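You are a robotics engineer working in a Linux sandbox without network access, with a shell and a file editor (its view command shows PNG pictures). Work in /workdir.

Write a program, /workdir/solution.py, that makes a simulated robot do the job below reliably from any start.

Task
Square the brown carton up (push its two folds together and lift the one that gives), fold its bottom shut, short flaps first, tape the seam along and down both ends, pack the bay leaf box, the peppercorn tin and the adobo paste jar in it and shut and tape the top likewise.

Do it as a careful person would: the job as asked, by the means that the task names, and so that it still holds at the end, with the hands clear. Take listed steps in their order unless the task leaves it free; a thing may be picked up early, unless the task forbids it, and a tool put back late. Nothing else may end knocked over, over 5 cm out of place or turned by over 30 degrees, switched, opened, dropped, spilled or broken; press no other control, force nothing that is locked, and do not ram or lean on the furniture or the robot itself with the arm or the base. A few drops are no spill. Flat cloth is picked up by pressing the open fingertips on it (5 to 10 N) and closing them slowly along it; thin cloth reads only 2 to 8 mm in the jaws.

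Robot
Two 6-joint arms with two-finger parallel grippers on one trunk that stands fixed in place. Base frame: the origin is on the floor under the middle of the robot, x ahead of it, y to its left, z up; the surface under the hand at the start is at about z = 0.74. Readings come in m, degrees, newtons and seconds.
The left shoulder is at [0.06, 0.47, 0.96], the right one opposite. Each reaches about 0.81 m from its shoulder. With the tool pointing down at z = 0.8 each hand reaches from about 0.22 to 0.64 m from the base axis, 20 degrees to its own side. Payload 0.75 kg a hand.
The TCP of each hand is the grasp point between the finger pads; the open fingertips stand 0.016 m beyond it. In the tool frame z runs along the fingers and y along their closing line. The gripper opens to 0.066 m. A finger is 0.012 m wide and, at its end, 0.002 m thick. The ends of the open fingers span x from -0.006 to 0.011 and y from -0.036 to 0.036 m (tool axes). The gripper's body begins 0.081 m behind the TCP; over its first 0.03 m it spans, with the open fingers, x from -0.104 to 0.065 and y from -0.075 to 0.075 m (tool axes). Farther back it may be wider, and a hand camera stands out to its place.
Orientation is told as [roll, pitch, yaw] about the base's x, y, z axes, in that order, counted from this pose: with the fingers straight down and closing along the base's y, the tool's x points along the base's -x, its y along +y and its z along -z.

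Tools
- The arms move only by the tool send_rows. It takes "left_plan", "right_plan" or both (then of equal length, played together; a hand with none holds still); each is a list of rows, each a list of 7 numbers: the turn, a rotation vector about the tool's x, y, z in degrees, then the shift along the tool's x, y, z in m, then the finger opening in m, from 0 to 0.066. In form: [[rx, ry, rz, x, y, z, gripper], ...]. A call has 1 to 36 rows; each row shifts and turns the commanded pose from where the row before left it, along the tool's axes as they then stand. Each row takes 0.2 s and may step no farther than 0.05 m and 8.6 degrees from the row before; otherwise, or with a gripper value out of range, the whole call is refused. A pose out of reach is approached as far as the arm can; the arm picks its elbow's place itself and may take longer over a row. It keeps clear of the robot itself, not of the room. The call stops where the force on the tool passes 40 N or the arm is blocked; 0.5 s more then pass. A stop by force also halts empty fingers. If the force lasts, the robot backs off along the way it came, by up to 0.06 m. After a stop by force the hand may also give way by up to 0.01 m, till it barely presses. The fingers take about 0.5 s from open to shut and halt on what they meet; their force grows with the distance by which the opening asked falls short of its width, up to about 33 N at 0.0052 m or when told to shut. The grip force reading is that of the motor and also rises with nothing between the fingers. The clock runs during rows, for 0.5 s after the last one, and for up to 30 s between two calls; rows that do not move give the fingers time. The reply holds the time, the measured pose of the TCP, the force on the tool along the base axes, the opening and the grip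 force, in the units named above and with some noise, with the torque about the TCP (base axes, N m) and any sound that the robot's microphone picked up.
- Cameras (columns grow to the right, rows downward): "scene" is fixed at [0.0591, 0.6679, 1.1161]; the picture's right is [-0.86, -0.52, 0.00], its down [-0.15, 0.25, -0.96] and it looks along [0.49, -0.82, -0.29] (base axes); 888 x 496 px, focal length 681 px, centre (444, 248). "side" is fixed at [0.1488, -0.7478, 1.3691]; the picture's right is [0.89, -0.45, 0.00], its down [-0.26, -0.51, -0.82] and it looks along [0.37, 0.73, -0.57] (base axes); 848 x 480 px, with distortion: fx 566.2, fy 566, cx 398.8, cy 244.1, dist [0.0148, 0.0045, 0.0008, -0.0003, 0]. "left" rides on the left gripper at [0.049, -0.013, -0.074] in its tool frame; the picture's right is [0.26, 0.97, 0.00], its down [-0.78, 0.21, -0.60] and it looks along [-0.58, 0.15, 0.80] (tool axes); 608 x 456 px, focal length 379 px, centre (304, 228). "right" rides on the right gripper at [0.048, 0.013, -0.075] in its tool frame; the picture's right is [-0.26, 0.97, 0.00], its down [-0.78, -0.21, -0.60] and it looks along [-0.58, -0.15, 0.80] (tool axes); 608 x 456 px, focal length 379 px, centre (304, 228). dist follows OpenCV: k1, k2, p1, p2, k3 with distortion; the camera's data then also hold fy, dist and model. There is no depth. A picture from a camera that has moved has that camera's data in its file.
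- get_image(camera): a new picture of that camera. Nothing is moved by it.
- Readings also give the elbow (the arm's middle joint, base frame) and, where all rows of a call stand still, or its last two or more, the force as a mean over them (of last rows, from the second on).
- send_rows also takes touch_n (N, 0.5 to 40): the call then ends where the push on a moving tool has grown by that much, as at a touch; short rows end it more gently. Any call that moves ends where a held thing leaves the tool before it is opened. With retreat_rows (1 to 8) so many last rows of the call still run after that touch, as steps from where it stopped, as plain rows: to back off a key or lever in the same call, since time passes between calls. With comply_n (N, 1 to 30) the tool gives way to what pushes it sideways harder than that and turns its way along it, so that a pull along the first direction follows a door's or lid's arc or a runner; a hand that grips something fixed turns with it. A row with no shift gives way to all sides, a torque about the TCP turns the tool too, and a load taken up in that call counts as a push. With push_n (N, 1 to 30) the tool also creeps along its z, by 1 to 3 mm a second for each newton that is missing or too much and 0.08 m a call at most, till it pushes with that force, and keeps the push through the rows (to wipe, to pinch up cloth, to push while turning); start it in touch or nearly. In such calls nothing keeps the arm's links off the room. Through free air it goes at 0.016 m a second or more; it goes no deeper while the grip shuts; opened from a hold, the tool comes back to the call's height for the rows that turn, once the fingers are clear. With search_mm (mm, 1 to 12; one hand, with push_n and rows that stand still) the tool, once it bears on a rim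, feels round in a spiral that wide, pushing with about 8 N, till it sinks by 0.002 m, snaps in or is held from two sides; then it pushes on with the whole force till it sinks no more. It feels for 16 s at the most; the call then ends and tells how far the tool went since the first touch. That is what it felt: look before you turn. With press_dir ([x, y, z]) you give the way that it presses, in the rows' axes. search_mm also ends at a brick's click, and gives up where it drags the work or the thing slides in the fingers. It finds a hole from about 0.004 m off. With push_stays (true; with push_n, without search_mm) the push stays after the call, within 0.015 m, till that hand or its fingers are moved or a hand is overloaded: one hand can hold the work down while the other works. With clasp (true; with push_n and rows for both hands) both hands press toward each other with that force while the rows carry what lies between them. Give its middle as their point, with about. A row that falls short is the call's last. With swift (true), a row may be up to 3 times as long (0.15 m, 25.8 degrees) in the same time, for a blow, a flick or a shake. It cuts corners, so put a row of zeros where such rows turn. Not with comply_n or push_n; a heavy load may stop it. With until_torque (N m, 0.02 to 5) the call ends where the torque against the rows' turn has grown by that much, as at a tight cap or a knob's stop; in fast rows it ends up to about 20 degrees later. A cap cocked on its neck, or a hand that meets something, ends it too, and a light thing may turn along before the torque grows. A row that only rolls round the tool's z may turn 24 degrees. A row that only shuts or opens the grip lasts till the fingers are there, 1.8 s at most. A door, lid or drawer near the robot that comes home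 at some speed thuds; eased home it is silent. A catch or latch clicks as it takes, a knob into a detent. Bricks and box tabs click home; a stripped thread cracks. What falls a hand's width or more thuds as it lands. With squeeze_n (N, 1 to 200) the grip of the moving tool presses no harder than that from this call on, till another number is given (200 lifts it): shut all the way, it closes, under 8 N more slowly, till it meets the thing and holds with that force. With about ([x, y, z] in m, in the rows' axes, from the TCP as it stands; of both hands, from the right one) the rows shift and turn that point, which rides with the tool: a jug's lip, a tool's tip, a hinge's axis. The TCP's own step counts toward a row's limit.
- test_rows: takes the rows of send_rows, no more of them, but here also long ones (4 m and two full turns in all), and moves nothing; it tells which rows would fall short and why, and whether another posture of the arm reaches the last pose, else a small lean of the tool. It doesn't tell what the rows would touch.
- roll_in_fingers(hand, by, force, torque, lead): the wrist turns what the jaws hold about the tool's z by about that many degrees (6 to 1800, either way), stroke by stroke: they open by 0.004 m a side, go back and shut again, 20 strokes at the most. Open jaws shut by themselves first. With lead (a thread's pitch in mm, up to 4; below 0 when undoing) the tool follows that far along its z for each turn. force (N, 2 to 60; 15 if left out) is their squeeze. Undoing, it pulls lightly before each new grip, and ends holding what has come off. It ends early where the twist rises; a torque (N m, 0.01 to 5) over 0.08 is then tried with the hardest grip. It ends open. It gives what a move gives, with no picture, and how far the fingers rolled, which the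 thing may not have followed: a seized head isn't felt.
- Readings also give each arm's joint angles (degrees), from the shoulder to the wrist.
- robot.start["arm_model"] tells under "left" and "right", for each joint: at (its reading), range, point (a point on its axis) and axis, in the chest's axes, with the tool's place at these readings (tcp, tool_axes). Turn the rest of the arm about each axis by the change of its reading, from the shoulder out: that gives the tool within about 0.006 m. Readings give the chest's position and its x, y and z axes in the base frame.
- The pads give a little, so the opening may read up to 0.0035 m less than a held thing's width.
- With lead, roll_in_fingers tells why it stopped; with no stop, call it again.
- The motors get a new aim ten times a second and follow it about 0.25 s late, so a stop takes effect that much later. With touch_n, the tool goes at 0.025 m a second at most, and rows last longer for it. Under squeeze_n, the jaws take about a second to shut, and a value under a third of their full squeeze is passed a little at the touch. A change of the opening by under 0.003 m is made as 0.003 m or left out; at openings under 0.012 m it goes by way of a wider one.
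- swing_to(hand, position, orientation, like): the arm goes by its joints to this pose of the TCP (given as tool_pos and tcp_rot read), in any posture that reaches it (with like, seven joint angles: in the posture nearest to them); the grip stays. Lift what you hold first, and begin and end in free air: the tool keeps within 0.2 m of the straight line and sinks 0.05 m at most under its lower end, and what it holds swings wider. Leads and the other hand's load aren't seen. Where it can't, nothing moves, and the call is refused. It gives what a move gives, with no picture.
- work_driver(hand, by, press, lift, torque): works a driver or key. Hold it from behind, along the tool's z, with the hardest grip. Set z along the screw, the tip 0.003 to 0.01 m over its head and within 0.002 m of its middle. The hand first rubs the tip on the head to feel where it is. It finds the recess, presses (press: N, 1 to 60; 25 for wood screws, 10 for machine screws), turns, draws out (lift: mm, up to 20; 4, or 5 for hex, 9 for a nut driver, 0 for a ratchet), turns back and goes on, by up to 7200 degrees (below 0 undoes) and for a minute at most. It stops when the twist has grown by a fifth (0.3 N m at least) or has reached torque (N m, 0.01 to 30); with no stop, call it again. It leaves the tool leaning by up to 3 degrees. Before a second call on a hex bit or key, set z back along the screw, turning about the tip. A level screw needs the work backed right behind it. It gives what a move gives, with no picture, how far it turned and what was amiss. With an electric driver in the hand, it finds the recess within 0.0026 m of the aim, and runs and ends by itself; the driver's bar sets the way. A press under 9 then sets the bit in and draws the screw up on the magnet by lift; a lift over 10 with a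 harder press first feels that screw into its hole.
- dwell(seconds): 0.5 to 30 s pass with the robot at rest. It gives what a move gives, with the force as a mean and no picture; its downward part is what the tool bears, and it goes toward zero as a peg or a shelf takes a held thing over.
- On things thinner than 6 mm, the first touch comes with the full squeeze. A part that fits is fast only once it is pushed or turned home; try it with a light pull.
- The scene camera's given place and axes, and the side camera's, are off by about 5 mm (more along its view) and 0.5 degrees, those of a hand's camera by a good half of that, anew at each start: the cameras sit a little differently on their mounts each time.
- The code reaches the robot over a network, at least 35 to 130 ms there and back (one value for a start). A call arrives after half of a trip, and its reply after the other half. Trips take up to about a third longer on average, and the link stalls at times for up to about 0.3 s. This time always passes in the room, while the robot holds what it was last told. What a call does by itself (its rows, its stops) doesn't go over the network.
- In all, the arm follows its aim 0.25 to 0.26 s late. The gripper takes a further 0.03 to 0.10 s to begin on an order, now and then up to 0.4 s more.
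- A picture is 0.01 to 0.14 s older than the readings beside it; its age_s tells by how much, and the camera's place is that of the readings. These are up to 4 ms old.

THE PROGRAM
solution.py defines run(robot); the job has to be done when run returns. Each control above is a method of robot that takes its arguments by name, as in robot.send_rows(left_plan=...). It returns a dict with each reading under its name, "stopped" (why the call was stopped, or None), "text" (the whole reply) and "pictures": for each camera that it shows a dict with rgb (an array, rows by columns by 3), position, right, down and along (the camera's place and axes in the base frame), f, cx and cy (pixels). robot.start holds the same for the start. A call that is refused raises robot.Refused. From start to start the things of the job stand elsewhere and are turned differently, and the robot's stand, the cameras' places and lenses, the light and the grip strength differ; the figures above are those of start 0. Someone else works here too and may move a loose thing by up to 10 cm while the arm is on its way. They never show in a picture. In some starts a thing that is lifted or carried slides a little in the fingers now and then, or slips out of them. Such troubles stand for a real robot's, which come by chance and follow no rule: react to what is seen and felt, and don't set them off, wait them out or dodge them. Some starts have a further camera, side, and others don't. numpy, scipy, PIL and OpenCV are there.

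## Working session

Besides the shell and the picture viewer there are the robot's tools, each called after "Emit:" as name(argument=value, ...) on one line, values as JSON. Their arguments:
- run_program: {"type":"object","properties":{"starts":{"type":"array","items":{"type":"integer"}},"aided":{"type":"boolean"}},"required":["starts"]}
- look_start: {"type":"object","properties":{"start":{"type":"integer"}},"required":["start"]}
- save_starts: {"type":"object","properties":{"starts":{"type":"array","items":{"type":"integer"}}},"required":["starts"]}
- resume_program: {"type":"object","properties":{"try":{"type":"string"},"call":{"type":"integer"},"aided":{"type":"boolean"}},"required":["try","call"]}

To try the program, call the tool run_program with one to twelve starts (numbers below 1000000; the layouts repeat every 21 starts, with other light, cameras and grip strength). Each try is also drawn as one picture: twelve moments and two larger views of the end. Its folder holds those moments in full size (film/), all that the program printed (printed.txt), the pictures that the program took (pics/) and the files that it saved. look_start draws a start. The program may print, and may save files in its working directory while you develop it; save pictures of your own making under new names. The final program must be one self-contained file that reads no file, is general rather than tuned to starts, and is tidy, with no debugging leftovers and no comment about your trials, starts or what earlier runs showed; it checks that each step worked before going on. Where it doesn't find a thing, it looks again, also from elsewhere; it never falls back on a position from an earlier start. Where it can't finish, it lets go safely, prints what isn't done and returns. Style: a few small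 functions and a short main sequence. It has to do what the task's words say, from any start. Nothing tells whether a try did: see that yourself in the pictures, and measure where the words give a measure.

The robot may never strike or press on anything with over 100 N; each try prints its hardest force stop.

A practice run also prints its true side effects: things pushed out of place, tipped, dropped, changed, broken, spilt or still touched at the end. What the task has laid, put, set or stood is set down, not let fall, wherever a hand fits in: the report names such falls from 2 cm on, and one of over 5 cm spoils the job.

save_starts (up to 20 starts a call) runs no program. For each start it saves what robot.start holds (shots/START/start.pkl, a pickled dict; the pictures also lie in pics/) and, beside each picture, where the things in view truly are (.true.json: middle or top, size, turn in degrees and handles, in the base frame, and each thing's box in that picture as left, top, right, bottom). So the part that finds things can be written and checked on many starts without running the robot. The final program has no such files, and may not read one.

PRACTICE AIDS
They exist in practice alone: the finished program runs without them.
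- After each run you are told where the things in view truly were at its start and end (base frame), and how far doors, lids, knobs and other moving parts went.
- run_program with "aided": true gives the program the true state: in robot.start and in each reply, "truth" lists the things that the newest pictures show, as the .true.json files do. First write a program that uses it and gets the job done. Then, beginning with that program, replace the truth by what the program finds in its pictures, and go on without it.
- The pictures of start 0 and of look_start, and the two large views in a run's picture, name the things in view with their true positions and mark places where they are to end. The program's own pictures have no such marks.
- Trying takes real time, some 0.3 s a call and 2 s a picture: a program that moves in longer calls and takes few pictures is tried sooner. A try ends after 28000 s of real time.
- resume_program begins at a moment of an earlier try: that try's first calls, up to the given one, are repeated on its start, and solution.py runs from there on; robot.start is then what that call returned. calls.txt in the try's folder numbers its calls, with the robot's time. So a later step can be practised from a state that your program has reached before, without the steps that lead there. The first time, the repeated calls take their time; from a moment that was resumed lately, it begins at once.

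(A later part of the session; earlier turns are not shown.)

```bash
cd /workdir && sed -n 1060,1620p /tmp/final.py
```

```text
def square(rig, flat, first):
    """Raises the walls of the lying carton from an angle to well past square, from which they spring back."""
    left, right = rig.left, rig.right
    rig.travel(at_left_fold(flat, 0.01, 0.09), at_right_fold(flat, first, gap=0.015, lift=0.09))
    rig.go(at_left_fold(flat, 0.008, 0.012), at_right_fold(flat, first, gap=0.015, lift=0.01), 0.02)
    rig.settle(left, right)
    rig.go(at_left_fold(flat, 0.008, push=-5 * Z), at_right_fold(flat, first, gap=0.015), 0.004)
    flat, setting = flat.moved(u=-0.008), ()
    if first < 6:
        first, setting = 16, spring_open(rig, flat)
    else:
        rig.go(None, at_right_fold(flat, first), 0.005)
        rig.go(*squeezing(flat, first))
    for angles in (range(2, 31, 2), range(33, 85, 3)):
        if angles[-1] > first:
            rig.move(*zip(*[squeezing(flat, angle, *setting) for angle in angles if angle > first]))
            if max(np.linalg.norm(arm.miss()) for arm in rig.arms) > 0.022:
                raise Trouble('the walls did not rise with the fingers')
    pressing = lambda angle: at_right_fold(flat, angle, lift=np.interp(angle, (114, 138), (-0.004, 0.004)), push=(
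        -Z * np.interp(angle, (85, 95, 105, 120), (10, 7, 4, 2.5)) - flat.u * np.interp(angle, (85, 105), (2, 0))))
    rig.go(None, pressing(84))
    away = [at_left_fold(flat, gap, height, 38) for gap, height in ((0.01, 0.006), (0.04, 0.09), (0.15, 0.17))]
    rig.move(left=left.line(*away))
    rig.move(right=[pressing(angle) for angle in np.linspace(87, 138, 18)])
    rig.wait(6)
    rig.move(right=[at_right_fold(flat, angle, lift=0.004) for angle in np.linspace(135, 90, 16)])
    rig.move(right=right.line(at_right_fold(flat, 90, gap=0.004, lift=0.01),
                              at_right_fold(flat, 90, gap=0.02, lift=0.07), step=0.012))


# How the carton lies before and after, its turn about its length, where it is clasped, the right hand's roll and the
# left hand's dip.
Tumble = namedtuple('Tumble', 'before after angle offset roll dip', defaults=[9])
UPEND = Tumble('lying', 'inverted', -90, V(0, -0.02, 0.04), -24)
LAY_BACK = Tumble('inverted', 'lying', 90, V(0, 0.04, 0.018), -114)
STAND_UP = Tumble('lying', 'upright', 90, V(0, 0.032, 0.035), -114)


def clasping(how, site, height, angle, gap=0, force=0):
    """Both hands on the end walls of a carton that is turned by an angle about its length."""
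    axes = site.axes @ turn(X, angle)
    middle = site.at(0, 0, height) + axes @ how.offset
    left = frame(site.u * cosd(how.dip) - Z * sind(how.dip), -site.v)
    right = axes @ turn(X, how.roll) @ frame(-X * cosd(10) - Z * sind(10), -Z)
    return (with_tip(middle - site.u * (END + gap), left, 0, site.u * force, V(0.002, 0, 0.0165)),
            with_tip(middle + site.u * (END + gap), right, 0.054, -site.u * force, V(0.004, 0, 0.0165)))


def tumbling(site, how, done, gap=0, force=0):
    """The clasp before or after a tumble."""
    return clasping(how, site, MIDDLE[how.after if done else how.before], how.angle * done, gap, force)


def check_clasp(rig):
    span = np.linalg.norm(rig.right.point(TIP) - rig.left.point(TIP))
    if span < 2 * END - 0.012:
        raise Trouble('the carton has slipped from between the hands')


def tumble(rig, start, end, how):
    """Clasps the carton by its end walls, lifts it, gives it its turn and sets it down."""
    rig.travel(*above(tumbling(start, how, False, 0.06), 0.1), (EASY_WRIST, V(0, 0, 1.5, 1.5, 1.5, 0)))
    rig.go(*tumbling(start, how, False, 0.02))
    rig.settle(*rig.arms)
    rig.go(*tumbling(start, how, False), 0.007)
    rig.go(*tumbling(start, how, False, 0, 10))
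    top = 0.17 if how.angle else MIDDLE[how.before] + 0.025
    lifting = [(start, height, 0) for height in np.linspace(MIDDLE[how.before], top, 10)[1:]]
    turning = [(start.toward(end, t), top, how.angle * t) for t in np.linspace(0, 1, 19)[1:]]
    for stages in (lifting[:3], lifting[3:], turning):
        check_clasp(rig)
        rig.move(*zip(*[clasping(how, *stage, 0, 10) for stage in stages]))
    check_clasp(rig)
    rig.go(*tumbling(end, how, True, 0, 10), 0.007)
    rig.go(*tumbling(end, how, True))
    rig.go(*tumbling(end, how, True, 0.02), 0.007)
    rig.go(*above(tumbling(end, how, True, 0.07), 0.125))


def steering(rim, wall, gap=0, force=0):
    """Two fingertips on opposite walls, the left one on the wall that faces so many degrees from the carton's yaw."""
    line, veer = heading(rim.yaw + wall), 0.3 * (rim.yaw + wall - 95)
    reach = gap + (SIDE_WALL if wall % 180 else END)
    left = pointing(min(veer, 0) - 75, 74) @ turn(Z, -max(veer, 0))      # rolled away from the robot's platform
    right = pointing(veer + 100, 62) @ turn(Z, 16)
    return [with_tip(rim.at(0, 0, -0.018) + line * side * reach, axes, 0, -line * side * force)
            for side, axes in ((1, left), (-1, right))]


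def steered_wall(first_yaw, last_yaw):
    """The wall that faces the left hand halfway through a turn."""
    return 90 * round((95 - (first_yaw + last_yaw) / 2) / 90)


def led_to(carton, site):
    """The rim to steer for if the carton is to end at a site; when full, it trails the fingers."""
    return carton.but(site=Site(site.place + V(-0.01, 0.004, 0), site.yaw - 5) if carton.lie == 'upright' else site).rim


def steer(rig, start, end):
    """Holds the carton between two fingertips and turns it on the table, by a quarter turn at most."""
    wall = steered_wall(start.yaw, end.yaw)
    rig.travel(*above(steering(start, wall, 0.03), 0.13))
    rig.go(*steering(start, wall, 0.015), 0.02)
    rig.settle(*rig.arms)
    rig.go(*steering(start, wall), 0.006)
    rig.go(*steering(start, wall, 0, 8))
    count = 2 + int(max(abs(end.yaw - start.yaw) / 3.5, np.linalg.norm(end.place - start.place) / 0.007))
    rig.move(*zip(*[steering(start.toward(end, t), wall, 0, 8) for t in np.linspace(0, 1, count)]))
    rig.go(*steering(end, wall))
    rig.go(*steering(end, wall, 0.02), 0.007)
    rig.go(*above(steering(end, wall, 0.035), 0.14))


# ---------------------------------------------------------------- folding the flaps

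def on_flap(rim, inward, angle, radius, along=0):
    """A point on the outer face of the flap that folds toward inward, and the way a push folds it."""
    is_short = abs(inward @ rim.u) > 0.5
    hinge = rim.at(0, along, -0.0037) - inward * 0.111 if is_short else rim.at(along, 0) - inward * 0.076
    normal = inward * cosd(angle) - Z * sind(angle)
    return hinge + (inward * sind(angle) + Z * cosd(angle)) * radius - normal * 0.002, normal


def crease_force(angle):
    """The push near its edge that a new long flap takes; a short one takes two thirds of it."""
    return np.interp(angle, (0, 15, 25, 36, 52), (0, 8, 8, 6.5, 5))


def level_force(angle):
    """The part of that push that would shove the carton, and that the other hand has to meet."""
    return crease_force(angle) * cosd(angle)


def pad_on(point, inward, across, push=NONE, lean=0, gap=0.03):
    """Fingers down, with the end of the outer pad on a flap."""
    axes = frame(-inward * sind(lean) - Z * cosd(lean), across)
    return with_tip(point + (inward * cosd(lean) - Z * sind(lean)) * gap / 2, axes, gap, push)


def left_on_short(rim, angle, share=1):
    point, normal = on_flap(rim, rim.u, angle, np.interp(angle, (20, 80), (0.058, 0.05)))
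    return with_tip(point, pointing(rim.yaw, 66), 0, normal * 0.62 * crease_force(angle) * share)


def right_on_short(rim, inward, angle, share=1):
    point, normal = on_flap(rim, inward, angle, np.interp(angle, (30, 90), (0.062, 0.05)), 0.01)
    return pad_on(point, inward, -rim.v, normal * 0.62 * crease_force(angle) * share)


def fold_short_flaps(rig, rim):
    """Folds both at once, so that the light carton stays put, then bends each past level."""
    left, right = rig.left, rig.right
    both = lambda angle: (left_on_short(rim, angle), right_on_short(rim, -rim.u, angle))
    rig.travel(*[raised(pose, 0.06) for pose in both(-18)])
    rig.go(*both(-18))
    rig.settle(left, right)
    for angles in (np.arange(-12, 31, 3), np.arange(33, 81, 3)):
        rig.move(*zip(*[both(angle) for angle in angles]))
    rig.move(left=left.line(raised(left_on_short(rim.moved(u=-0.1), 0), 0.05),
                            after=[left_on_short(rim, angle, 0) for angle in range(72, 0, -8)]))
    for inward, first in ((-rim.u, 81), (rim.u, 24)):
        if first < 80:
            start = right_on_short(rim, inward, first, 0)
            rig.move(right=right.line(raised(start, 0.04), start, step=0.02))
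        rig.move(right=[right_on_short(rim, inward, angle, np.interp(angle, (40, 80), (0, 1.2)))
                        for angle in range(first, 116, 4)])
        rig.wait(6)
        back = [right_on_short(rim, inward, angle, 0) for angle in range(105, 40, -8)]
        rig.move(right=right.line(raised(back[-1], 0.06), after=back))


def wedging(rim, depth, grip, down=0, back=0):
    axes = frame(-Z * cosd(7) - rim.v * sind(7), -rim.v)
    return with_tip(rim.at(0, 0.028, -depth), axes, grip, -Z * down - rim.v * back)


def left_on_near(rim, angle, strength=0):
    point, normal = on_flap(rim, rim.v, angle, np.interp(angle, (20, 65), (0.061, 0.052)), -0.008)
    axes = pointing(rim.yaw + 56, np.interp(angle, (0, 40, 70), (68, 62, 58)))
    return with_tip(point, axes, 0, normal * crease_force(angle) * strength)


def fold_near_flap(rig, rim):
    """The right hand's fingers, wedged between the short flaps, hold them down till the near flap traps them."""
    left, right = rig.left, rig.right
    rig.travel(raised(left_on_near(rim, -30), 0.1), wedging(rim, -0.12, 0.048))
    rig.move(left=left.line(left_on_near(rim, -20)),
             right=right.line(wedging(rim, -0.035, 0.048), wedging(rim, -0.012, 0.048)))
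    rig.settle(left, right)
    grip = OPEN
    rig.go(None, wedging(rim, -0.012, grip))
    for depth in np.arange(-0.008, 0.029, 0.004):
        if right.opening < grip - 0.007:
            grip = right.opening + 0.004
        down = np.interp(depth, (-0.008, -0.004, 0.004, 0.012, 0.028), (4, 8, 11, 10, 5))
        rig.go(None, wedging(rim, depth, grip, down))
    rig.go(left_on_near(rim, 0), None, 0.007)
    rig.follow(lambda angle, strength: (left_on_near(rim, angle, strength),
                                        wedging(rim, depth, grip, 5, 0.9 * strength * level_force(angle))),
               (7, 14, 21, 28, 36, 45, 54, 63, 72), 1.25)
    rig.wait(2)
    rig.move([left_on_near(rim, angle) for angle in range(65, -11, -6)], [wedging(rim, depth, grip, 5)])
    rig.move(left.line(raised(left_on_near(rim, -30), 0.08), step=0.012),
             right.line(wedging(rim, 0.022, 0.03), wedging(rim, -0.11, 0.03), step=0.012))


def bracing(rim, gap=0, force=0):
    return with_tip(rim.at(-0.012, -0.0775 - gap, -0.012), pointing(rim.yaw + 56, 68), 0, rim.v * force)


def right_on_far(rim, angle, strength=0, gap=0.03):
    point, normal = on_flap(rim, -rim.v, angle, np.interp(angle, (50, 90), (0.064, 0.052)), -0.005)
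    push = normal * strength * crease_force(angle) - Z * np.interp(angle, (0, 15, 45, 80, 90), (0, 4, 1, 1, 3.5))
    return pad_on(point, -rim.v, -rim.u, push, np.interp(angle, (50, 80), (0, -12)), gap)


def holding(rim, angle=90, down=8):
    """The left hand's near finger on the near flap; when that is level, its far finger is on the far flap."""
    point, normal = on_flap(rim, rim.v, angle, np.interp(angle, (40, 90), (0.062, 0.047)), -0.068)
    axes = pointing(rim.yaw + 20, 48)
    push = normal * np.interp(angle, (30, 90), (0, 6)) - Z * down
    return with_tip(point, axes, OPEN, push, V(0.007, -OPEN / 2, 0.016))


def fold_long_flaps(rig, rim, first):
    """Folds the far flap on from an angle; the left hand braces, then shuts the near flap and holds both."""
    left, right = rig.left, rig.right
    before = right_on_far(rim, first - 10)[:3]
    rig.travel(raised(bracing(rim, 0.04), 0.13), raised(right_on_far(rim, 10), 0.06))
    rig.move(left=left.line(bracing(rim, 0.03), bracing(rim, 0.02)), right=right.line(raised(before, 0.04), before))
    rig.settle(left, right)
    rig.go(bracing(rim), right_on_far(rim, first), 0.007)
    rig.follow(lambda angle, strength: (bracing(rim, 0, strength * level_force(angle)),
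                                        right_on_far(rim, angle, strength)),
               [angle for angle in (7, 14, 22, 30, 40, 50, 60, 70, 80) if angle > first], 1)
    rig.move(left.line(bracing(rim), step=0.007),
             right.line(right_on_far(rim, 90, 0.9), right_on_far(rim, 90, 0.9, 0), step=0.005))
    away = bracing(rim, 0.03)
    rig.move(left=left.line(away, (away[0] + V(0, 0.12, 0.12),)))
    ready = holding(rim, 25, 0)
    rig.travel((ready[0] + V(0, 0.06, 0.08), ready[1], OPEN), None)
    rig.move(left=left.line(raised(ready, 0.03), ready))
    rig.settle(left)
    rig.move(left=[holding(rim, angle, 0) for angle in range(27, 91, 3)])
    rig.go(holding(rim), None)
    rig.move(right=right.line(raised(right.pose, 0), raised(right.pose, 0.1), step=0.012))


# ---------------------------------------------------------------- taping

HANDLE = V(-0.048, -0.017, 0.029)                # where the gun is gripped, in its frame
BUTT = V(-0.138, -0.017, 0.029)                  # and where, to turn it over
HELD = frame(X * sind(41) - Z * cosd(41), -X).T  # its axes in the tool's frame once it bears on the hand
ROLLER = HELD @ V(0.189, -0.0335, 0)             # its roller's middle then
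GUN_LOAD = (0.48, V(-0.055, 0.015, 0.04))
LOOSE_GRIP = 14                                  # a squeeze that carries it, but lets it swing


def pivoting(gun, angle, grip=0):
    """The hand on the handle when the gun is raised by an angle about its nose, which rests on the table."""
    return gun.points(HANDLE + V(1 - cosd(angle), 0, sind(angle)) * 0.19), gun.axes @ DOWN, grip, NONE


def check_gun(arm):
    if not 0.017 < arm.opening < 0.029:
        raise Trouble('the tape gun is not in the fingers')


def for_the_wrist(gun, spot):
    """The gun's site, turned about a spot on it as far as the right wrist needs to grip it there."""
    place = gun.points(spot * V(1, 1, 0))
    twist = (gun.yaw - bearing(place - SHOULDER['right']) + 180) % 360 - 180
    return Site(place, gun.yaw + np.clip(twist, -162, 162) - twist).moved(*-spot[:2])


def take_gun(rig, gun):
    """Grips the handle from above and lets the gun swing in the fingers till it bears on the hand."""
    arm = rig.right
    over_handle = pivoting(for_the_wrist(gun, HANDLE), 0, OPEN)
    send(rig, arm, in_reach('right', raised(over_handle, 0.15)))
    gun = for_the_wrist(hover_over(rig, arm, GUN, gun, in_reach('right', raised(over_handle, 0.11))), HANDLE)
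    grasp, lifted = pivoting(gun, 0, 0.05), raised(pivoting(gun, 44), 0.06)
    nearer = Site(gun.place + in_reach('right', lifted)[0] - lifted[0], gun.yaw)
    rig.go(None, raised(grasp, 0.04))
    rig.settle(arm)
    lower_round(rig, arm, grasp)
    rig.move(right=[pivoting(gun, 0)] * 5, squeeze_n=LOOSE_GRIP)
    check_gun(arm)
    arm.load = (0.25, NONE)
    rig.move(right=[pivoting(gun.toward(nearer, angle / 44), angle) for angle in range(4, 45, 4)])
    arm.load = GUN_LOAD
    rig.go(None, raised(arm.pose, 0.015), 0.005)
    rig.move(right=[arm.pose] * 3, squeeze_n=200)
    rig.go(None, raised(arm.pose, 0.045), 0.015)
    check_gun(arm)


def bring_round(rig, pose):
    """Carries the gun to a place that is clear of the carton, and only there turns it to a pose."""
    p, R = rig.right.goal
    swung = bearing(pose[0] - SHOULDER['right']) - bearing(p - SHOULDER['right'])
    rig.travel(None, (pose[0], turn(Z, swung) @ R, 0))
    rig.travel(None, pose)


def let_go_of_gun(rig):
    arm = rig.right
    arm.load = (0, NONE)
    rig.go(None, arm.pose)
    rig.move(right=[(*arm.goal, 0.05, NONE)] * 3)
    rig.go(None, raised(arm.pose, 0.14), 0.02)


def lay_gun_down(rig, gun):
    arm = rig.right
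    arm.lever = NONE
    rig.travel(None, raised(pivoting(gun, 44), 0.07))
    rig.go(None, raised(pivoting(gun, 44), 0.02), 0.02)
    rig.settle(arm)
    rig.go(None, pivoting(gun, 44), 0.007)
    arm.load = (0.25, NONE)
    rig.move(right=[pivoting(gun, angle) for angle in range(42, -1, -3)])
    let_go_of_gun(rig)


def turn_gun_over(rig, fallen, rest):
    """Lifts the gun, which lies upside down, by the end of its handle, and lays it down to the other side."""
    arm, butt = rig.right, BUTT * V(1, -1, 1)
    turned = for_the_wrist(Site(fallen.points(butt * V(1, 1, 0)), fallen.yaw + 180), NONE)
    grasp = fallen.points(butt), turned.axes @ DOWN, 0.05, NONE
    send(rig, arm, in_reach('right', raised(grasp, 0.13)))
    rig.go(None, raised(grasp, 0.04))
    rig.settle(arm)
    lower_round(rig, arm, grasp)
    rig.move(right=[(*grasp[:2], 0, NONE)] * 5, squeeze_n=LOOSE_GRIP)
    check_gun(arm)
    arm.load = (0.25, NONE)
    rig.go(None, in_reach('right', raised(arm.pose, 0.31)), 0.012)
    arm.load = (GUN_LOAD[0], NONE)
    arc = [(rest.points(BUTT + V(0.285 * max(0, 0.7 - cosd(angle)), 0, 0.26 * sind(angle))),
            pointing(rest.yaw, angle / 3), 0, NONE) for angle in range(90, -1, -3)]
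    bring_round(rig, (arc[0][0] + 0.05 * Z, arc[-1][1], 0))
    check_gun(arm)
    rig.move(right=arm.line(raised(arc[0], 0.04), arc[0], step=0.008))
    arm.load = (0.25, NONE)
    rig.move(right=arc)
    let_go_of_gun(rig)
    return rest


def rolling(rim, u, z, push=NONE):
    """The hand's pose for the gun, nose down, with its roller over the seam's line."""
    return with_tip(rim.at(u, 0, z), frame(-rim.v, -Z * cosd(2) + rim.u * sind(2)) @ HELD.T, 0, push, ROLLER)


def press_on_wall(rig, rim, z):
    """Presses the roller on the right end wall till it bears; returns how far in that is, and whether tape came off."""
    u, ripped = 0.122, False
    rig.go(None, rolling(rim, 0.131, z), 0.005)
    for _ in range(3):
        rig.go(None, rolling(rim, u, z, -9 * rim.u), 0.005)
        ripped |= 'rip' in rig.heard
        slack = u - (rig.right.point(ROLLER) - rim.place) @ rim.u
        if slack < 0.009:
            break
        u -= min(0.008, slack - 0.005)
    return u, ripped


def tape_half(rig, seam):
    """Rolls tape up the right end wall and along the seam to past its middle."""
    arm = rig.right
    arm.lever = ROLLER
    rig.travel(None, rolling(seam, 0.2, 0.04))
    for aside in (0.003, 0.013, -0.009):         # the gun hangs a little differently each time
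        rim = seam.moved(v=aside)
        rig.go(None, rolling(rim, 0.145, -0.034), 0.02)
        rig.settle(arm)
        u, ripped = press_on_wall(rig, rim, -0.034)
        if ripped:
            break
        rig.go(None, rolling(rim, 0.138, -0.034), 0.006)
    else:
        raise Trouble('the tape does not stick')
    rig.go(None, rolling(rim, u, -0.008, Z - 9 * rim.u), 0.004)
    rig.go(None, rolling(rim, 0.138, -0.008), 0.006)
    at = lambda *where: rolling(rim.moved(v=-0.006), *where)
    rig.move(right=arm.line(at(0.136, 0.033), at(0.093, 0.033), step=0.02))
    rig.settle(arm)
    rig.move(right=arm.line(at(0.093, 0.021), at(0.093, 0.02, -6 * Z), step=0.005))
    rig.go(None, at(-0.02, 0.02, -rim.u - 6 * Z), 0.006)
    rig.move(right=arm.line(at(-0.02, 0.036), at(0.02, 0.07), at(0.2, 0.07), step=0.015))


def take_hold(rig, rim):
    arm = rig.left
    rig.travel(raised(holding(rim), 0.08), None)
    rig.go(raised(holding(rim), 0.015), None)
    rig.settle(arm)
    rig.go(holding(rim), None, 0.005)


def let_go(rig, rim):
    rig.move(left=rig.left.line(raised(holding(rim), 0), raised(holding(rim.moved(u=-0.06)), 0.08), step=0.015))


# ---------------------------------------------------------------- choosing where to work

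HAND_PARTS = (((-0.017, 0.027), (-0.075, 0.075), (-0.1, -0.076)), ((0.027, 0.068), (-0.035, 0.035), (-0.095, -0.073)),
              ((-0.04, 0.035), (-0.035, 0.035), (-0.23, -0.1)), ((-0.12, -0.063), (-0.045, 0.045), (-0.142, -0.1)))
HAND_POINTS = np.vstack([block(*[np.linspace(low, high, 2 + int((high - low) / 0.035)) for low, high in part])
                         for part in HAND_PARTS])
PLATFORM = V(0.19, 0.83)                         # the front and the top of what the arms stand on
FLAT_RIM = flat_outline()[0][::3] * V(1, 1, 0)


def rim_points(kind):
    """Points round the foot of a thing."""
    *half, radius, _ = kind.hull
    steps = block(np.linspace(-1, 1, 9), (-1, 1), [0]), block((-1, 1), np.linspace(-1, 1, 9), [0])
    return np.array([step * V(*half, 0) + radius * unit(step) for step in np.vstack(steps)])


def distance_beyond(*excess):
    """The distance from a body, given how far points lie beyond its faces; below zero within it."""
    return np.linalg.norm(np.maximum(excess, 0), axis=0) + np.minimum(np.max(excess, axis=0), 0)


def over(value, limit, scale):
    return (max(0.0, value - limit) / scale) ** 2


class Room:
    """Where the things stand, and between which distances from the robot there is known to be bare table."""

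    def __init__(self, front, back):
        self.front, self.back, self.things = front, back, {}
        self.parking = None             # where the gun lies between its uses

    def note(self, kind, site):
        self.things[kind.name] = (kind, site)
        return site

    def site(self, kind):
        return self.things[kind.name][1]

    def gap(self, points, without=()):
        """The least distance from points to a thing; below zero within one."""
        least = 1.0
        for kind, site in self.things.values():
            if not any(kind is other for other in without):
                *half, radius, top = kind.hull
                local = (points - site.place) @ site.axes
                side = distance_beyond(*(np.abs(local[:, :2]) - half).T) - radius
                least = min(least, distance_beyond(side, local[:, 2] - top).min())
        return least

    def crowding(self, points, without=()):
        """A cost that grows as a thing's foot comes near other things or the back of the table."""
        return over(-self.gap(points, without), -0.022, 0.008) + over(points[:, 0].max(), self.back - 0.005, 0.008)

    def strain(self, side, pose, without=(), margin=0.018):
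        """A cost that grows as a hand nears the end of its reach, a straight wrist, the robot's frame or a thing."""
        p, R, grip = pose[:3]
        wrist = p - R[:, 2] * HAND
        span, q = np.linalg.norm(wrist - SHOULDER[side]), posture(side, p, R)
        hand = p + np.vstack([HAND_POINTS, *finger_points(grip)]) @ R.T
        joints = 30 if q is None else over(0.3, q[4], 0.05) + over(q[1], JOINT_MAX[1] - 0.06, 0.02)
        return (joints + over(span, 0.568, 0.008) + over(0.2, span, 0.02)
                + over(0.02, distance_beyond(*(hand[:, ::2] - PLATFORM).T).min(), 0.006)
                + over(-self.gap(hand, without), -margin, 0.008))

    def strains(self, pairs, without=()):
        return [self.strain(side, pose, without) for pair in pairs for side, pose in zip(SHOULDER, pair)]


def best_site(costs, liked, seeds, leeway=V(0.05, 0.05, 10), present=None):
    """The site with the least costs and nearest to one that is liked; the present one if that will do."""
    site = lambda x: Site(liked.place + V(x[0], x[1], 0), liked.yaw + x[2])
    score = lambda x: -sum(costs(site(x))) - np.sum((x / leeway) ** 2)
    x = max((climb(score, V(*seed), V(0.03, 0.03, 8)) for seed in seeds), key=score)
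    if present and score(V(*(present.place - liked.place)[:2], present.yaw - liked.yaw)) > score(x) - 1.5:
        return present
    return site(x)


SEEDS = [(0, 0, 0), (-0.06, -0.03, 0), (0.03, -0.02, -15), (0, -0.05, 20)]
HOME = Site(V(0.41, -0.18, TABLE), -98)


def squaring_site(room, start, without=()):
    """Where both hands get at the flat carton's folds, and can clasp it once it is open."""
    def costs(flat):
        pairs = [(at_left_fold(flat, 0.008), at_right_fold(flat, 0, gap=0.015)),
                 (at_left_fold(flat, 0.018, 0.002, 38), at_right_fold(flat, 138)),
                 tumbling(flat.moved(u=-0.008), UPEND, False, 0.02)]
        slid = swivelled(flat, start.yaw - flat.yaw)
        return [*room.strains(pairs, without), over(0.36, flat.place[0], 0.01), 1.5 * (abs(flat.yaw - start.yaw) > 0.1),
                *[room.crowding(site.points(FLAT_RIM), without) for site in (start.toward(slid, 0.6), slid, flat)]]
    seeds = [(0, -0.03, start.yaw + 95), (-0.03, -0.07, start.yaw + 95), *SEEDS]
    return best_site(costs, Site(V(0.4, -0.11, TABLE), -95), seeds, V(0.05, 0.05, 20), start)


def swivelling_site(room, start, goal):
    """Where on its way to a goal the flat carton can be swivelled."""
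    degrees = goal.yaw - start.yaw

    def costs(flat):
        pose = swivelling(flat, degrees, 0, 0.015)
        return [room.strain('right', pose),
                *[room.crowding(swivelled(flat, degrees * share).points(FLAT_RIM)) for share in (0, 0.5, 1)]]
    return best_site(costs, swivelled(goal, -degrees), SEEDS[:1], V(0.02, 0.02, 0.01))


def folding_poses(rim):
    return [(left_on_short(rim, 80), right_on_short(rim, -rim.u, -18)),
            (left_on_near(rim, -30), wedging(rim, -0.12, OPEN)),
            (left_on_near(rim, 72), wedging(rim, 0, OPEN)),
            (bracing(rim, 0.025), right_on_far(rim, -10))]


def taping_poses(rim):
    return [(holding(rim), rolling(rim, u, 0.07)) for u in (0.2, -0.02)]


def closing_site(room, carton, without, present=None):
    """Where the upper flaps can be shut and taped."""
    def costs(box):
        rim = carton.but(site=box).rim
        pairs = taping_poses(rim) + ([] if carton.flaps == SHUT else folding_poses(rim))
        return [*room.strains(pairs, without), room.crowding(box.points(rim_points(BOX)), without)]
    return best_site(costs, HOME, SEEDS, V(0.06, 0.06, 10), present)


def landing_site(room, how, liked, free):
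    """Where near a liked site a tumble can end, with some free space between the carton and other things."""
    def costs(box):
        foot = box.points(rim_points(BOX))
        return [*room.strains([tumbling(box, how, True, gap) for gap in (0, 0.035)], [GUN]), room.crowding(foot, [GUN]),
                over(-room.gap(foot, [GUN]), -free, 0.015)]
    return best_site(costs, liked, SEEDS[:1], V(0.04, 0.05, 8))


def lying_site(room):
    def costs(box):
        pairs = [tumbling(box, LAY_BACK, True, 0.02), tumbling(box, STAND_UP, False, 0.02)]
        foot = box.points(block((-END, 0, END), (-0.055, 0.127), [0]))
        return [*room.strains(pairs, [GUN]), room.crowding(foot, [GUN])]
    return best_site(costs, HOME, SEEDS)


def turning_site(room, carton, yaw):
    """Where a stage of turning the carton round can end at a yaw, and the next one begin."""
    wall = steered_wall(carton.site.yaw, yaw)

    def costs(box):
        pairs = [steering(led_to(carton, box), wall, 0.015), steering(carton.but(site=box).rim, wall + 90, 0.015)]
        circle = box.points(drum(0, 0, math.hypot(END, SIDE_WALL) - 0.005, [0]))
        return [*room.strains(pairs, [GUN, BOX]), room.crowding(circle, [GUN, BOX])]
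```

```bash
cd /workdir && sed -n 1620,2190p /tmp/final.py
```

```text
        return [*room.strains(pairs, [GUN, BOX]), room.crowding(circle, [GUN, BOX])]
    return best_site(costs, Site(HOME.place, yaw), SEEDS[:2], V(0.04, 0.04, 3))


def shifting(room, carton, goal):
    """The tumble without a turn that takes the carton to a goal, clasped as near to its middle as the arms allow."""
    def cost(how):
        pairs = [tumbling(site, how, False, gap) for site in (carton.site, goal) for gap in (0, 0.02)]
        return sum(room.strains(pairs, [GUN, BOX])) + (how.offset[1] / 0.02) ** 2 + over(how.dip, 9, 4)
    return min((Tumble(carton.lie, carton.lie, 0, V(0, v, 0.034), -14, dip)
                for v in np.linspace(-0.04, 0.04, 9) for dip in (9, 17, 25, 33)), key=cost)


def parking_site(room, home, flat, boxes):
    """Where near its home the gun is out of the way of the flat carton and the right hand."""
    poses = [at_right_fold(flat, 0, gap=0.015)] + [tumbling(box, how, done, 0.03)[1] for box, how, done in boxes]

    def costs(gun):
        alone = Room(room.front, room.back)
        alone.note(GUN, gun)
        return [*[alone.strain('right', pose, margin=0.022) for pose in poses],
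                over(home.place[1] - gun.place[1], 0.19, 0.005),
                over(-alone.gap(flat.points(FLAT_RIM)), -0.03, 0.008),
                alone.strain('right', raised(pivoting(gun, 44), 0.07), [GUN])]
    return best_site(costs, home, [(0, 0, 0), (0, -0.18, 0)], V(0.02, 0.1, 5))


# ---------------------------------------------------------------- packing

# The fingers tilt along the thing's azimuth and grip it off its middle by along; lean and veer help them to reach.
Grasp = namedtuple('Grasp', 'side azimuth tilt along lean veer', defaults=(0, 0))
PACKING_TILT = 27
LIFT = {'left': 0.08, 'right': 0.2}              # the right hand has to pass over the carton
SLOTS = {BAY.name: (-1, 1), TIN.name: (1, 1), JAR.name: (1, -1)}      # corners of the carton


def grasping(kind, item, grasp, grip=OPEN):
    way = heading(grasp.azimuth)
    axes = turn(way, grasp.lean) @ pointing(grasp.azimuth + grasp.veer, grasp.tilt)
    return item.at(0, 0, kind.hull[3] - 0.009) + way * grasp.along, axes, grip, NONE


def grasp_cost(room, kind, item, grasp):
    pose = grasping(kind, item, grasp)
    stages = pose, raised(pose, LIFT[grasp.side])
    if any(inverse(grasp.side, *stage[:2]) is None for stage in stages):
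        return 1000.0
    return float(max(room.strain(grasp.side, stage, (kind, TRAY), 0.013) for stage in stages))


def tilted(kind, azimuth, more):
    """A grasp that will do for packing."""
    return Grasp('right', azimuth, PACKING_TILT + more, 0.02 * (kind is BAY))


def packing_grasp(room, kind, item):
    """The cost of the best grasp with which the right hand can put a thing into the carton, and that grasp."""
    radial = bearing(item.place - SHOULDER['right'])
    azimuths = (item.yaw, item.yaw + 180) if kind.period else radial + np.arange(-60, 61, 15)
    grasps = [tilted(kind, azimuth, more) for azimuth in azimuths for more in (0, 7, 14)]
    unease = lambda grasp: 1 - cosd(grasp.azimuth - radial) + over(grasp.tilt, PACKING_TILT, 7)
    return min((grasp_cost(room, kind, item, grasp) + unease(grasp), grasp) for grasp in grasps)


def fetching_grasp(room, kind, item):
    """Likewise for any grasp of either hand that will do to bring the thing nearer."""
    grasps = []
    for side, tilt, lean in itertools.product(SHOULDER, (5, 20, 30, 40, 48), (0, -7, 7, -14, 14, -20, 20)):
        if kind.period:
            ways = itertools.product((item.yaw, item.yaw + 180), (0, -0.025, 0.025), (0, -12, 12))
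        else:
            ways = [(bearing(item.place - SHOULDER[side]) + turned, 0, 0) for turned in range(-90, 91, 15)]
        grasps += [Grasp(side, azimuth, tilt, along, lean, veer) for azimuth, along, veer in ways]
    twist = lambda grasp: 0.3 * (1 - cosd(grasp.azimuth - bearing(item.place - SHOULDER[grasp.side])))
    unease = lambda grasp: np.sum((V(*grasp[2:]) / V(45, 0.03, 10, 10)) ** 2) + twist(grasp)
    return min((grasp_cost(room, kind, item, grasp) + unease(grasp), grasp) for grasp in grasps)


def halfway(room, kind, grasp):
    """The best free spot for the right hand to take a thing over: its cost, its site and the grasp to set it down."""
    tray, best = room.site(TRAY), (np.inf, None, None)
    for x, y, yaw in itertools.product(np.arange(room.front + 0.04, room.back - 0.03, 0.015),
                                       np.arange(-0.01, 0.19, 0.015), (35, 55, 75, 95)):
        item = Site(V(x, y, TABLE), yaw)
        foot = item.points(rim_points(kind))
        on_tray = np.all(np.abs((foot - tray.place) @ tray.axes)[:, :2] < V(0.069, 0.114))
        cost = over(-room.gap(foot, (kind, TRAY) if on_tray else (kind,)), -0.018, 0.005) + ((y - 0.07) / 0.1) ** 2
        if cost < min(best[0], 8):
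            cost += min(grasp_cost(room, kind, item, tilted(kind, yaw, more)) + more / 7 for more in (0, 7))
            for azimuth in (yaw, yaw - 180) if kind.period else (yaw - 40, yaw - 130):
                way = Grasp(grasp.side, azimuth, grasp.tilt, grasp.along)
                best = min(best, (cost + grasp_cost(room, kind, item, way), item, way), key=lambda choice: choice[0])
    return best


def route(room, kind):
    """The cost of packing a thing, its first grasp, and the spot and grasp to set it down with if it needs a second."""
    direct = *packing_grasp(room, kind, room.site(kind)), None
    if direct[0] < 3:
        return direct
    cost, grasp = fetching_grasp(room, kind, room.site(kind))
    further, *relay = halfway(room, kind, grasp)
    return direct if direct[0] < 3 + cost + further else (3 + cost + further, grasp, relay)


def check_held(arm, kind):
    if not (0.03 if kind is BAY else 0.042) < arm.opening < 0.058:
        raise Trouble(f'the {kind.name} is not in the fingers')


def close_on(rig, arm, kind, item, grasp):
    """Comes down on a thing, looking twice on the way, and shuts the fingers; returns its site."""
    send(rig, arm, raised(grasping(kind, item, grasp), LIFT[arm.side]))
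    item = hover_over(rig, arm, kind, item, raised(grasping(kind, item, grasp), 0.06))
    pose = grasping(kind, item, grasp)
    wide = (pose[0] + heading(grasp.azimuth - 90) * 0.032 * sind(grasp.lean), *pose[1:])   # room for the lower finger
    hover_over(rig, arm, kind, item, raised(wide, 0.03))
    rig.settle(arm)
    lower_round(rig, arm, raised(wide, 0.018), raised(pose, 0.016), pose)
    rig.one(arm, [(*pose[:2], 0, NONE)] * 6, squeeze_n=9 if kind is BAY else 16)
    return item


def lift_up(rig, arm, kind):
    """Lifts what is gripped; the hand's camera tells whether it has stayed as it was in the fingers."""
    check_held(arm, kind)
    before = rig.look(arm).marks(kind.colour)
    heights = 0.003, 0.008, 0.016, 0.03, LIFT[arm.side]
    rig.one(arm, arm.line(*[raised(arm.pose, height) for height in heights], step=0.018))
    check_held(arm, kind)
    after = rig.look(arm).marks(kind.colour)
    if ((before > 0.5) & (after < -0.5)).sum() > 0.3 * (before > 0.5).sum():
        raise Trouble(f'the {kind.name} has slid in the fingers')


def release(rig, arm):
    clear = in_reach(arm.side, raised((*arm.goal, OPEN), LIFT[arm.side]))
    rig.one(arm, arm.line(*[(None, None, OPEN)] * 4, clear, step=0.015))


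def turn_in_place(rig, arm, kind, item, grasp):
    """A leaning grasp is too weak to lift with, so it only turns the thing till that runs along the fingers."""
    fingers = arm.goal[1][:, 2]
    straight = Grasp(arm.side, bearing(fingers), math.degrees(math.acos(-fingers[2])), grasp.along)
    item = Site(item.place - 0.012 * heading(straight.azimuth), straight.azimuth)
    rig.one(arm, arm.line(in_reach(arm.side, grasping(kind, item, straight, 0)), step=0.004))
    release(rig, arm)
    return item


def ferry(rig, arm, pose):
    """Carries a thing to a pose: level and straight if the joints can follow, else higher up, as a swing dips."""
    joints = [inverse(arm.side, p, R) for p, R, _, _ in [arm.pose, *arm.line(pose, step=0.025)]]
    if any(q is None for q in joints) or np.abs(np.diff(joints, axis=0)).max() > 0.3:
        rig.one(arm, arm.line(in_reach(arm.side, raised(arm.pose, 0.07)), step=0.02))
        send(rig, arm, in_reach(arm.side, raised(pose, 0.07)))
    rig.one(arm, arm.line(pose, step=0.025))


def put_down(rig, arm, kind, item, grasp):
    pose = grasping(kind, item, grasp, 0)
    ferry(rig, arm, raised(pose, LIFT[arm.side]))
    rig.one(arm, arm.line(raised(pose, 0.02), step=0.02))
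    rig.settle(arm)
    rig.one(arm, arm.line(raised(pose, -0.002), step=0.005))
    check_held(arm, kind)
    release(rig, arm)


def in_carton(kind, box, u, v, z, lean=0):
    """The pose that holds a thing so far toward its corner and so high; on the near side it is steeper, to reach."""
    end, side = SLOTS[kind.name]
    tilt = PACKING_TILT - 13 * (side < 0 and z > 0.15)
    axes = turn(box.v, -end * lean) @ box.axes @ pointing(90 * side, tilt)
    return box.at(end * u, side * v, kind.hull[3] - 0.005 + z), axes


def put_in(rig, kind, box):
    """Lowers a thing between the open flaps and lets go of it in its corner; the hand always leaves as it came."""
    arm = rig.right
    way = [in_carton(kind, box, *stage) for stage in
           ((0, 0.018, 0.205), (0, 0.018, 0.155), (0, 0.041, 0.135), (0, 0.042, 0.06), (0.04, 0.042, 0.025, 9))]
    way_back = [in_carton(kind, box, 0.04, 0.042, 0.04, 9), *way[-2::-1]]
    ferry(rig, arm, (*way[0], 0))
    rig.settle(arm)
    try:
        rig.move(right=arm.line(*way[1:], step=0.012))
        rig.settle(arm)
        rig.move(right=arm.line(in_carton(kind, box, 0.04, 0.042, 0.007, 9), step=0.005))
        check_held(arm, kind)
        rig.move(right=arm.line(*[(None, None, 0.062)] * 3))
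    finally:
        rig.move(right=arm.line(*[pose for pose in way_back if pose[0][2] > arm.at[0][2]], step=0.012))


def toppling(side, lie, site, tilt, angle, gap=0):
    """The shut fingertips on the left face of a thing on edge, when it has tipped by an angle to its right."""
    _, half, _, height = lie.hull
    point = site.at(0, -half) + site.axes @ turn(X, angle) @ V(0, 2 * half + 0.003 + gap, height - 0.012)
    return with_tip(point, pointing(bearing(site.place - SHOULDER[side]), tilt), 0)


def topple(rig, room, lie, site):
    """Pushes a thing that stands on edge over: onto its underside, unless there is no room on that side."""
    length, half, _, height = lie.hull
    last, alone = bearing((height, 2 * half)) + 12, [room.things[lie.name][0]]

    def cost(choice):
        arm, way, tilt = choice
        poses = [toppling(arm.side, lie, way, tilt, *stage) for stage in ((0, 0.025), (last, 0))]
        landing = way.points(block((-length, length), (-half - height - 0.02, 0), [0.02]))
        return (sum(room.strain(arm.side, pose, alone) for pose in poses) + room.crowding(landing, alone)
                + over(room.front + 0.03, landing[:, 0].mean(), 0.005)
                + 10 * (way is not site and lie.period > 180) + tilt / 15)
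    arm, site, tilt = min(itertools.product(rig.arms, [site, site.moved(yaw=180)], (15, 30, 45)), key=cost)
    start = toppling(arm.side, lie, site, tilt, 0, 0.025)
    park(rig, rig.left if arm is rig.right else rig.right)
    send(rig, arm, in_reach(arm.side, raised(start, 0.12)))
    rig.one(arm, arm.line(raised(start, 0.025)))
    rig.settle(arm)
    lower_round(rig, arm, start)
    arc = [toppling(arm.side, lie, site, tilt, angle) for angle in np.linspace(0, last, 9)]
    rig.one(arm, arm.line(*arc, step=0.005))
    rig.one(arm, arm.line(in_reach(arm.side, raised(arm.pose, 0.12))))


def find_lying(rig, room, arm, kind):
    """The site of a thing that may have fallen; it is first laid as it should lie."""
    lies = LIES.get(kind.name, [kind])
    for _ in range(7):
        before = room.site(kind)
        lie, site = search(rig, arm, lies, before)
        if not room.note(kind, site).near(before, 0.05, 1000):      # it is seen better from right above
            continue
        if lie is GUN_UPSIDE_DOWN:
            room.note(kind, turn_gun_over(rig, site, room.parking))
        elif lie.hull == kind.hull:
            return site
        else:
            topple(rig, room, lie, site)
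    raise Trouble(f'the {kind.name} could not be laid flat')


# ---------------------------------------------------------------- the job

class Job:
    """The steps of the job. Each sees what came of it, and can be begun again after trouble."""

    def __init__(self, rig):
        self.rig = rig
        self.guesses = []               # what the carton may be like, the likeliest first
        self.in_hand = None             # the arm that holds something, what that is, and how to put it back
        self.lost = None                # the arm that has lost something, and what
        self.waiting = [BAY, TIN, JAR]
        self.flaws = []
        self.room = self.carton = self.views = self.landing = self.gun_home = None

    def survey(self):
        rig = self.rig
        flat, views = calibrate(rig)
        foot = flat.points(FLAT_RIM)[:, 0]
        room = self.room = Room(min(0.29, foot.min()), foot.max() + 0.02)
        if room.back < 0.57:
            behind = V(room.back, HOME.place[1], TABLE)
            view = view_from(rig, rig.right, behind + V(-0.17, 0, 0.42), behind)
            room.back = max(room.back, bare_depth(view, behind))
        for arm, kind, side in ((rig.right, GUN, V(0.45, -0.57, TABLE)), (rig.left, TRAY, V(0.48, 0.15, TABLE))):
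            room.note(kind, look_for(rig, arm, kind, find(views, kind, side, 0.3) or Site(side, 0)))
        tray = room.site(TRAY)
        for kind in self.waiting:
            room.note(kind, look_for(rig, rig.left, kind, find(views, kind, tray.place, 0.15) or tray))
        park(rig, rig.left)
        self.gun_home, self.carton = room.site(GUN), Carton(flat, 'lying', STANDING, True, 88)

    def make_room(self):
        """Chooses where to work, and moves the gun aside if it is in the way there."""
        room = self.room
        squaring = squaring_site(room, self.carton.site, [GUN])
        inverted = closing_site(room, self.carton.but(lie='inverted'), [GUN])
        upright = closing_site(room, self.carton.but(lie='upright'), [GUN, *self.waiting])
        self.landing = {'inverted': landing_site(room, UPEND, inverted, 0), 'lying': lying_site(room),
                        'upright': landing_site(room, STAND_UP, upright, 0.07)}
        clasps = [(squaring, UPEND, False), (self.landing['inverted'], UPEND, True),
                  (self.landing['lying'], STAND_UP, False), (self.landing['upright'], STAND_UP, True)]
        handy = Site(np.minimum(self.gun_home.place, V(0.49, 0, TABLE)), self.gun_home.yaw)
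        room.parking = parking_site(room, handy, squaring, clasps)
        if not parking_site(room, room.site(GUN), squaring, clasps[:2]).near(room.site(GUN), 0.012, 5):
            self.fetch_gun()
            self.lay_gun(room.parking)

    def fetch_gun(self):
        gun = find_lying(self.rig, self.room, self.rig.right, GUN)
        self.in_hand = self.rig.right, GUN, lambda: self.lay_gun(self.room.parking)
        take_gun(self.rig, gun)
        if cosd(gun.yaw - self.room.parking.yaw) < 0.7:
            bring_round(self.rig, raised(pivoting(self.room.parking, 44), 0.07))

    def lay_gun(self, site):
        lay_gun_down(self.rig, self.room.note(GUN, site))
        self.in_hand = None

    def return_gun(self):
        for _ in range(3):
            if find_lying(self.rig, self.room, self.rig.right, GUN).near(self.gun_home, 0.025, 15):
                return
            self.fetch_gun()
            self.lay_gun(self.gun_home)
        raise Trouble('the tape gun is not in its place')

    def see(self, arms=None):
        """Finds the carton again, and which of the guesses about it is right."""
        for _ in range(3):
            self.views = carton_views(self.rig, arms or self.rig.arms, self.guesses[0])
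            fits = sorted((fit_carton(self.views, guess) for guess in self.guesses), key=lambda fit: -fit[0])
            if {SHUT, AJAR} <= {guess.flaps for guess in self.guesses}:
                is_shut = slot_width(self.views[-1], fits[0][2].rim) < 0.005
                fits = [fit for fit in fits if (fit[2].flaps == SHUT) == is_shut]
            _, share, best = fits[0]
            self.carton = best.but(site=best.site.facing(np.mean([guess.site.yaw for guess in self.guesses])))
            if share > 0.4 and self.carton.site.near(self.guesses[0].site, 0.05, 360):
                self.guesses = [self.carton]
                return self.carton
            self.guesses = [guess.but(site=Site(self.carton.site.place, guess.site.yaw)) for guess in self.guesses]
        raise Trouble('the carton is not seen as it should be')

    def expect(self, **changes):
        """Notes what a move should make of the carton, beside what it was before."""
        self.guesses = [self.carton.but(**changes), self.carton]

    def carry(self, choose):
        """Carries the carton to the site that is chosen for it, unless it may stay where it is."""
        for _ in range(3):
            before, goal = self.carton, choose()
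            if before.site.near(goal, 0.012, 5):
                return
            self.expect(site=goal)
            tumble(self.rig, before.site, goal, shifting(self.room, before, goal))
            self.see()
        raise Trouble('the carton could not be moved to its place')

    def place_flat(self):
        for tries in range(8):
            flat = look_for(self.rig, self.rig.right, FLAT, self.carton.site.moved(u=0.075)).moved(u=-0.075)
            self.carton = self.carton.but(site=flat, skew=90)
            goal = squaring_site(self.room, flat)
            if flat.near(goal, 0.006 + 0.002 * tries, 2 + 0.5 * tries):
                return
            degrees = goal.yaw - flat.yaw
            stop = swivelling_site(self.room, flat, goal) if abs(degrees) > 2 else goal
            if abs(degrees) > 2 and flat.near(stop, 0.025, 1):
                self.expect(site=swivelled(flat, degrees))
                swivel(self.rig, flat, degrees)
            else:
                self.expect(site=Site(stop.place, flat.yaw))
                slide(self.rig, flat, stop.place)
            self.carton = self.guesses[0]
        raise Trouble('the flat carton could not be moved to its place')

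    def square_up(self):
        for _ in range(3):
            if self.carton.lie != 'lying' or self.carton.skew < 5:
                return
            if self.carton.skew > 80:
                self.place_flat()
            self.guesses = [self.carton.but(skew=skew) for skew in (0, 40, 85)]
            square(self.rig, self.carton.site, min(84, 90 - self.carton.skew))
            self.see()
        raise Trouble('the carton does not stay square')

    def upend(self):
        self.square_up()
        self.turn_over(UPEND)

    def turn_over(self, how):
        before = self.carton
        if before.lie == how.before:
            self.expect(site=self.landing[how.after], lie=how.after, flaps=STANDING, open_below=how is UPEND,
                        skew=before.skew * (how is UPEND))
            tumble(self.rig, before.site, self.landing[how.after], how)
            self.see()
        if self.carton.lie != how.after:
            raise Trouble('the carton did not turn over')

    def shut(self):
        """Folds the upper flaps, and leaves the left hand holding the long ones down."""
        rig = self.rig
        self.carry(lambda: closing_site(self.room, self.carton, [GUN, BOX], self.carton.site))
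        for before, after, fold in ((STANDING, SHORT_IN, fold_short_flaps), (SHORT_IN, NEAR_IN, fold_near_flap)):
            if self.carton.flaps == before:
                self.expect(flaps=after)
                fold(rig, self.carton.rim)
                if self.see().flaps != after:
                    raise Trouble('a flap did not stay folded')
        before = self.carton
        if before.flaps == SHUT:
            return take_hold(rig, before.rim)
        self.guesses = [before.but(flaps=flaps) for flaps in (SHUT, AJAR, NEAR_IN)]
        fold_long_flaps(rig, before.rim, 30 * (before.flaps == AJAR))
        if self.see([rig.right]).flaps != SHUT:
            raise Trouble('the long flaps are not shut')

    def tape_end(self, last=False):
        """Shuts the carton, and tapes the right half of its seam and the end wall below that."""
        rig = self.rig
        for _ in range(3):
            self.shut()
            rim = self.carton.rim
            self.guesses = [self.carton, self.carton.but(flaps=AJAR)]
            self.fetch_gun()
            tape_half(rig, rim)
            let_go(rig, rim)
            self.lay_gun(self.gun_home if last else self.room.parking)
            if self.see().flaps != SHUT:
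                raise Trouble('the tape does not hold the flaps')
            if is_taped(rig, self.carton.rim):
                return
        self.flaws.append('the tape has a gap')

    def turn_round(self):
        """Turns the carton end for end, in three stages."""
        last = closing_site(self.room, self.carton, [GUN, BOX]).moved(yaw=-180)
        for yaw in (-130, -220, last.yaw):
            before = self.carton
            if before.site.yaw > yaw + 12:
                goal = last if yaw == last.yaw else turning_site(self.room, before, yaw)
                self.expect(site=goal)
                steer(self.rig, before.rim, led_to(before, goal))
                if self.see().site.yaw > goal.yaw + 12:
                    raise Trouble('the carton did not turn round')
        self.carton = self.carton.but(site=self.carton.site.moved(yaw=180))
        self.guesses = [self.carton]

    def next_to_pack(self):
        """The first thing that can be packed with ease, or else the easiest, and its route."""
        routes = []
        for kind in self.waiting:
            routes.append((*route(self.room, kind), kind))
            if routes[-1][0] < 9:
                break
        cost, grasp, relay, kind = min(routes, key=lambda choice: choice[0])
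        if cost > 200:
            raise Trouble(f'the {kind.name} is out of reach')
        return kind, grasp, relay

    def strike_off(self, kind):
        self.waiting.remove(kind)
        del self.room.things[kind.name]

    def is_packed(self, kind):
        """Looks into the carton, and strikes a thing off if it is seen there."""
        box = self.carton.site
        view = view_from(self.rig, self.rig.right, box.at(0, 0, 0.38), box.place, 40)
        inside = view.cover([box.points(block((-0.105, 0.105), (-0.07, 0.07), (0.01, 0.05)))], view.pose)
        if (view.marks(kind.colour)[inside > 0] > 0.5).sum() < 300:
            return False
        self.strike_off(kind)
        return True

    def pack_one(self):
        """Takes the next thing to the carton, by way of a spot between the hands if need be."""
        rig, room = self.rig, self.room
        room.note(BOX, self.carton.site)
        for _ in range(6):
            kind, grasp, relay = self.next_to_pack()
            arm = getattr(rig, grasp.side)
            park(rig, rig.left if arm is rig.right else rig.right)
            before = room.site(kind)
            item = room.note(kind, look_for(rig, arm, kind, before))
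            if not item.near(before, 0.02, 360) or kind.period and abs(sind(item.yaw - before.yaw)) > 0.17:
                continue
            self.in_hand = arm, kind, lambda: put_down(rig, arm, kind, item, grasp)
            item = close_on(rig, arm, kind, item, grasp)
            if abs(grasp.lean) > 7:
                room.note(kind, turn_in_place(rig, arm, kind, item, grasp))
            elif relay:
                lift_up(rig, arm, kind)
                put_down(rig, arm, kind, room.note(kind, relay[0]), relay[1])
            else:
                lift_up(rig, arm, kind)
                put_in(rig, kind, self.carton.site)
                self.in_hand = None
                if not self.is_packed(kind):
                    self.flaws.append(f'the {kind.name} is not seen in the carton')
                    self.strike_off(kind)
                return self.see()
            self.in_hand = None
        raise Trouble(f'the {kind.name} could not be brought to the carton')

    def pack(self, count):
        while len(self.waiting) > 3 - count:
            self.pack_one()

    def withdraw(self):
        """Lifts both hands clear; puts back what one of them holds, or looks for what it has lost."""
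        rig = self.rig
        rig.move(*[arm.line(*way_out(arm), step=0.015) for arm in rig.arms])
        for arm in rig.arms:
            if arm.adrift:
                rig.anchor(arm)
        if self.in_hand:
            arm, kind, put_back = self.in_hand
            if arm.grip == 0 and arm.opening > 0.012:
                put_back()
            elif arm.grip == 0:
                self.lost = arm, kind
                self.room.note(kind, Site(V(*arm.at[0][:2], TABLE), self.room.site(kind).yaw))
            arm.load, arm.lever, self.in_hand = (0, NONE), NONE, None
        if self.lost:
            arm, kind = self.lost
            if kind is GUN or not self.is_packed(kind):
                find_lying(rig, self.room, arm, kind)
            self.lost = None

    def insist(self, step, times=8):
        """Tries a step till it works; after trouble, withdraws and looks at the carton first."""
        for tries in range(times):
            try:
                if tries:
                    self.withdraw()
                    if self.guesses:
                        self.see()
                return step()
            except (Trouble, ValueError, self.rig.robot.Refused) as error:
                trouble = error
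        raise Trouble(trouble)

    def give_up(self):
        """Puts down what is held, returns the gun if that can be done, and takes the hands away."""
        for step in filter(None, (self.withdraw, self.gun_home and self.return_gun, self.withdraw)):
            try:
                self.insist(step, 1)
            except Trouble as trouble:
                print('Not cleared away, as', trouble)


def steps_of(job):
    return [('finding the things', job.survey),
            ('making room', job.make_room),
            ('squaring the carton up', job.square_up),
            ('turning its bottom up', job.upend),
            ('shutting its bottom and taping one end', job.tape_end),
            ('turning it round', job.turn_round),
            ('taping the other end of its bottom', job.tape_end),
            ('laying it on its side', lambda: job.turn_over(LAY_BACK)),
            ('standing it up', lambda: job.turn_over(STAND_UP)),
            *[(f'packing thing {count} of 3', lambda count=count: job.pack(count)) for count in (1, 2, 3)],
            ('shutting its top and taping one end', job.tape_end),
            ('turning it round again', job.turn_round),
            ('taping the other end of its top', lambda: job.tape_end(last=True)),
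            ('putting the tape gun back', job.return_gun)]


def run(robot):
    job = Job(Rig(robot))
    steps = steps_of(job)
    try:
        while steps:
            job.insist(steps[0][1])
            del steps[0]
    except Trouble as trouble:
        print(f'Stopped, as {trouble}. Not done:', '; '.join(name for name, _ in steps))
        job.give_up()
    for flaw in job.flaws:
        print('Not sure to be right:', flaw)
    if not steps and not job.flaws:
        print('The carton is packed, and taped below and above.')
```

```bash
cd /workdir && python3 tools/clean.py /workdir/solution.py && cp solution.py old/final_v1.py && md5sum solution.py && grep -nE 'open\(|pickle|truth|import ' solution.py | head -20
```

```text
2185 lines; 0 over 120
4916f92779f65bb8ddfe5fb8385c376b  solution.py
1:import itertools
2:import math
3:from collections import namedtuple
5:import cv2
6:import numpy as np
7:from scipy.ndimage import map_coordinates
8:from scipy.optimize import least_squares
9:from scipy.spatial.transform import Rotation
1045:def spring_open(rig, flat):
1070:        first, setting = 16, spring_open(rig, flat)
```

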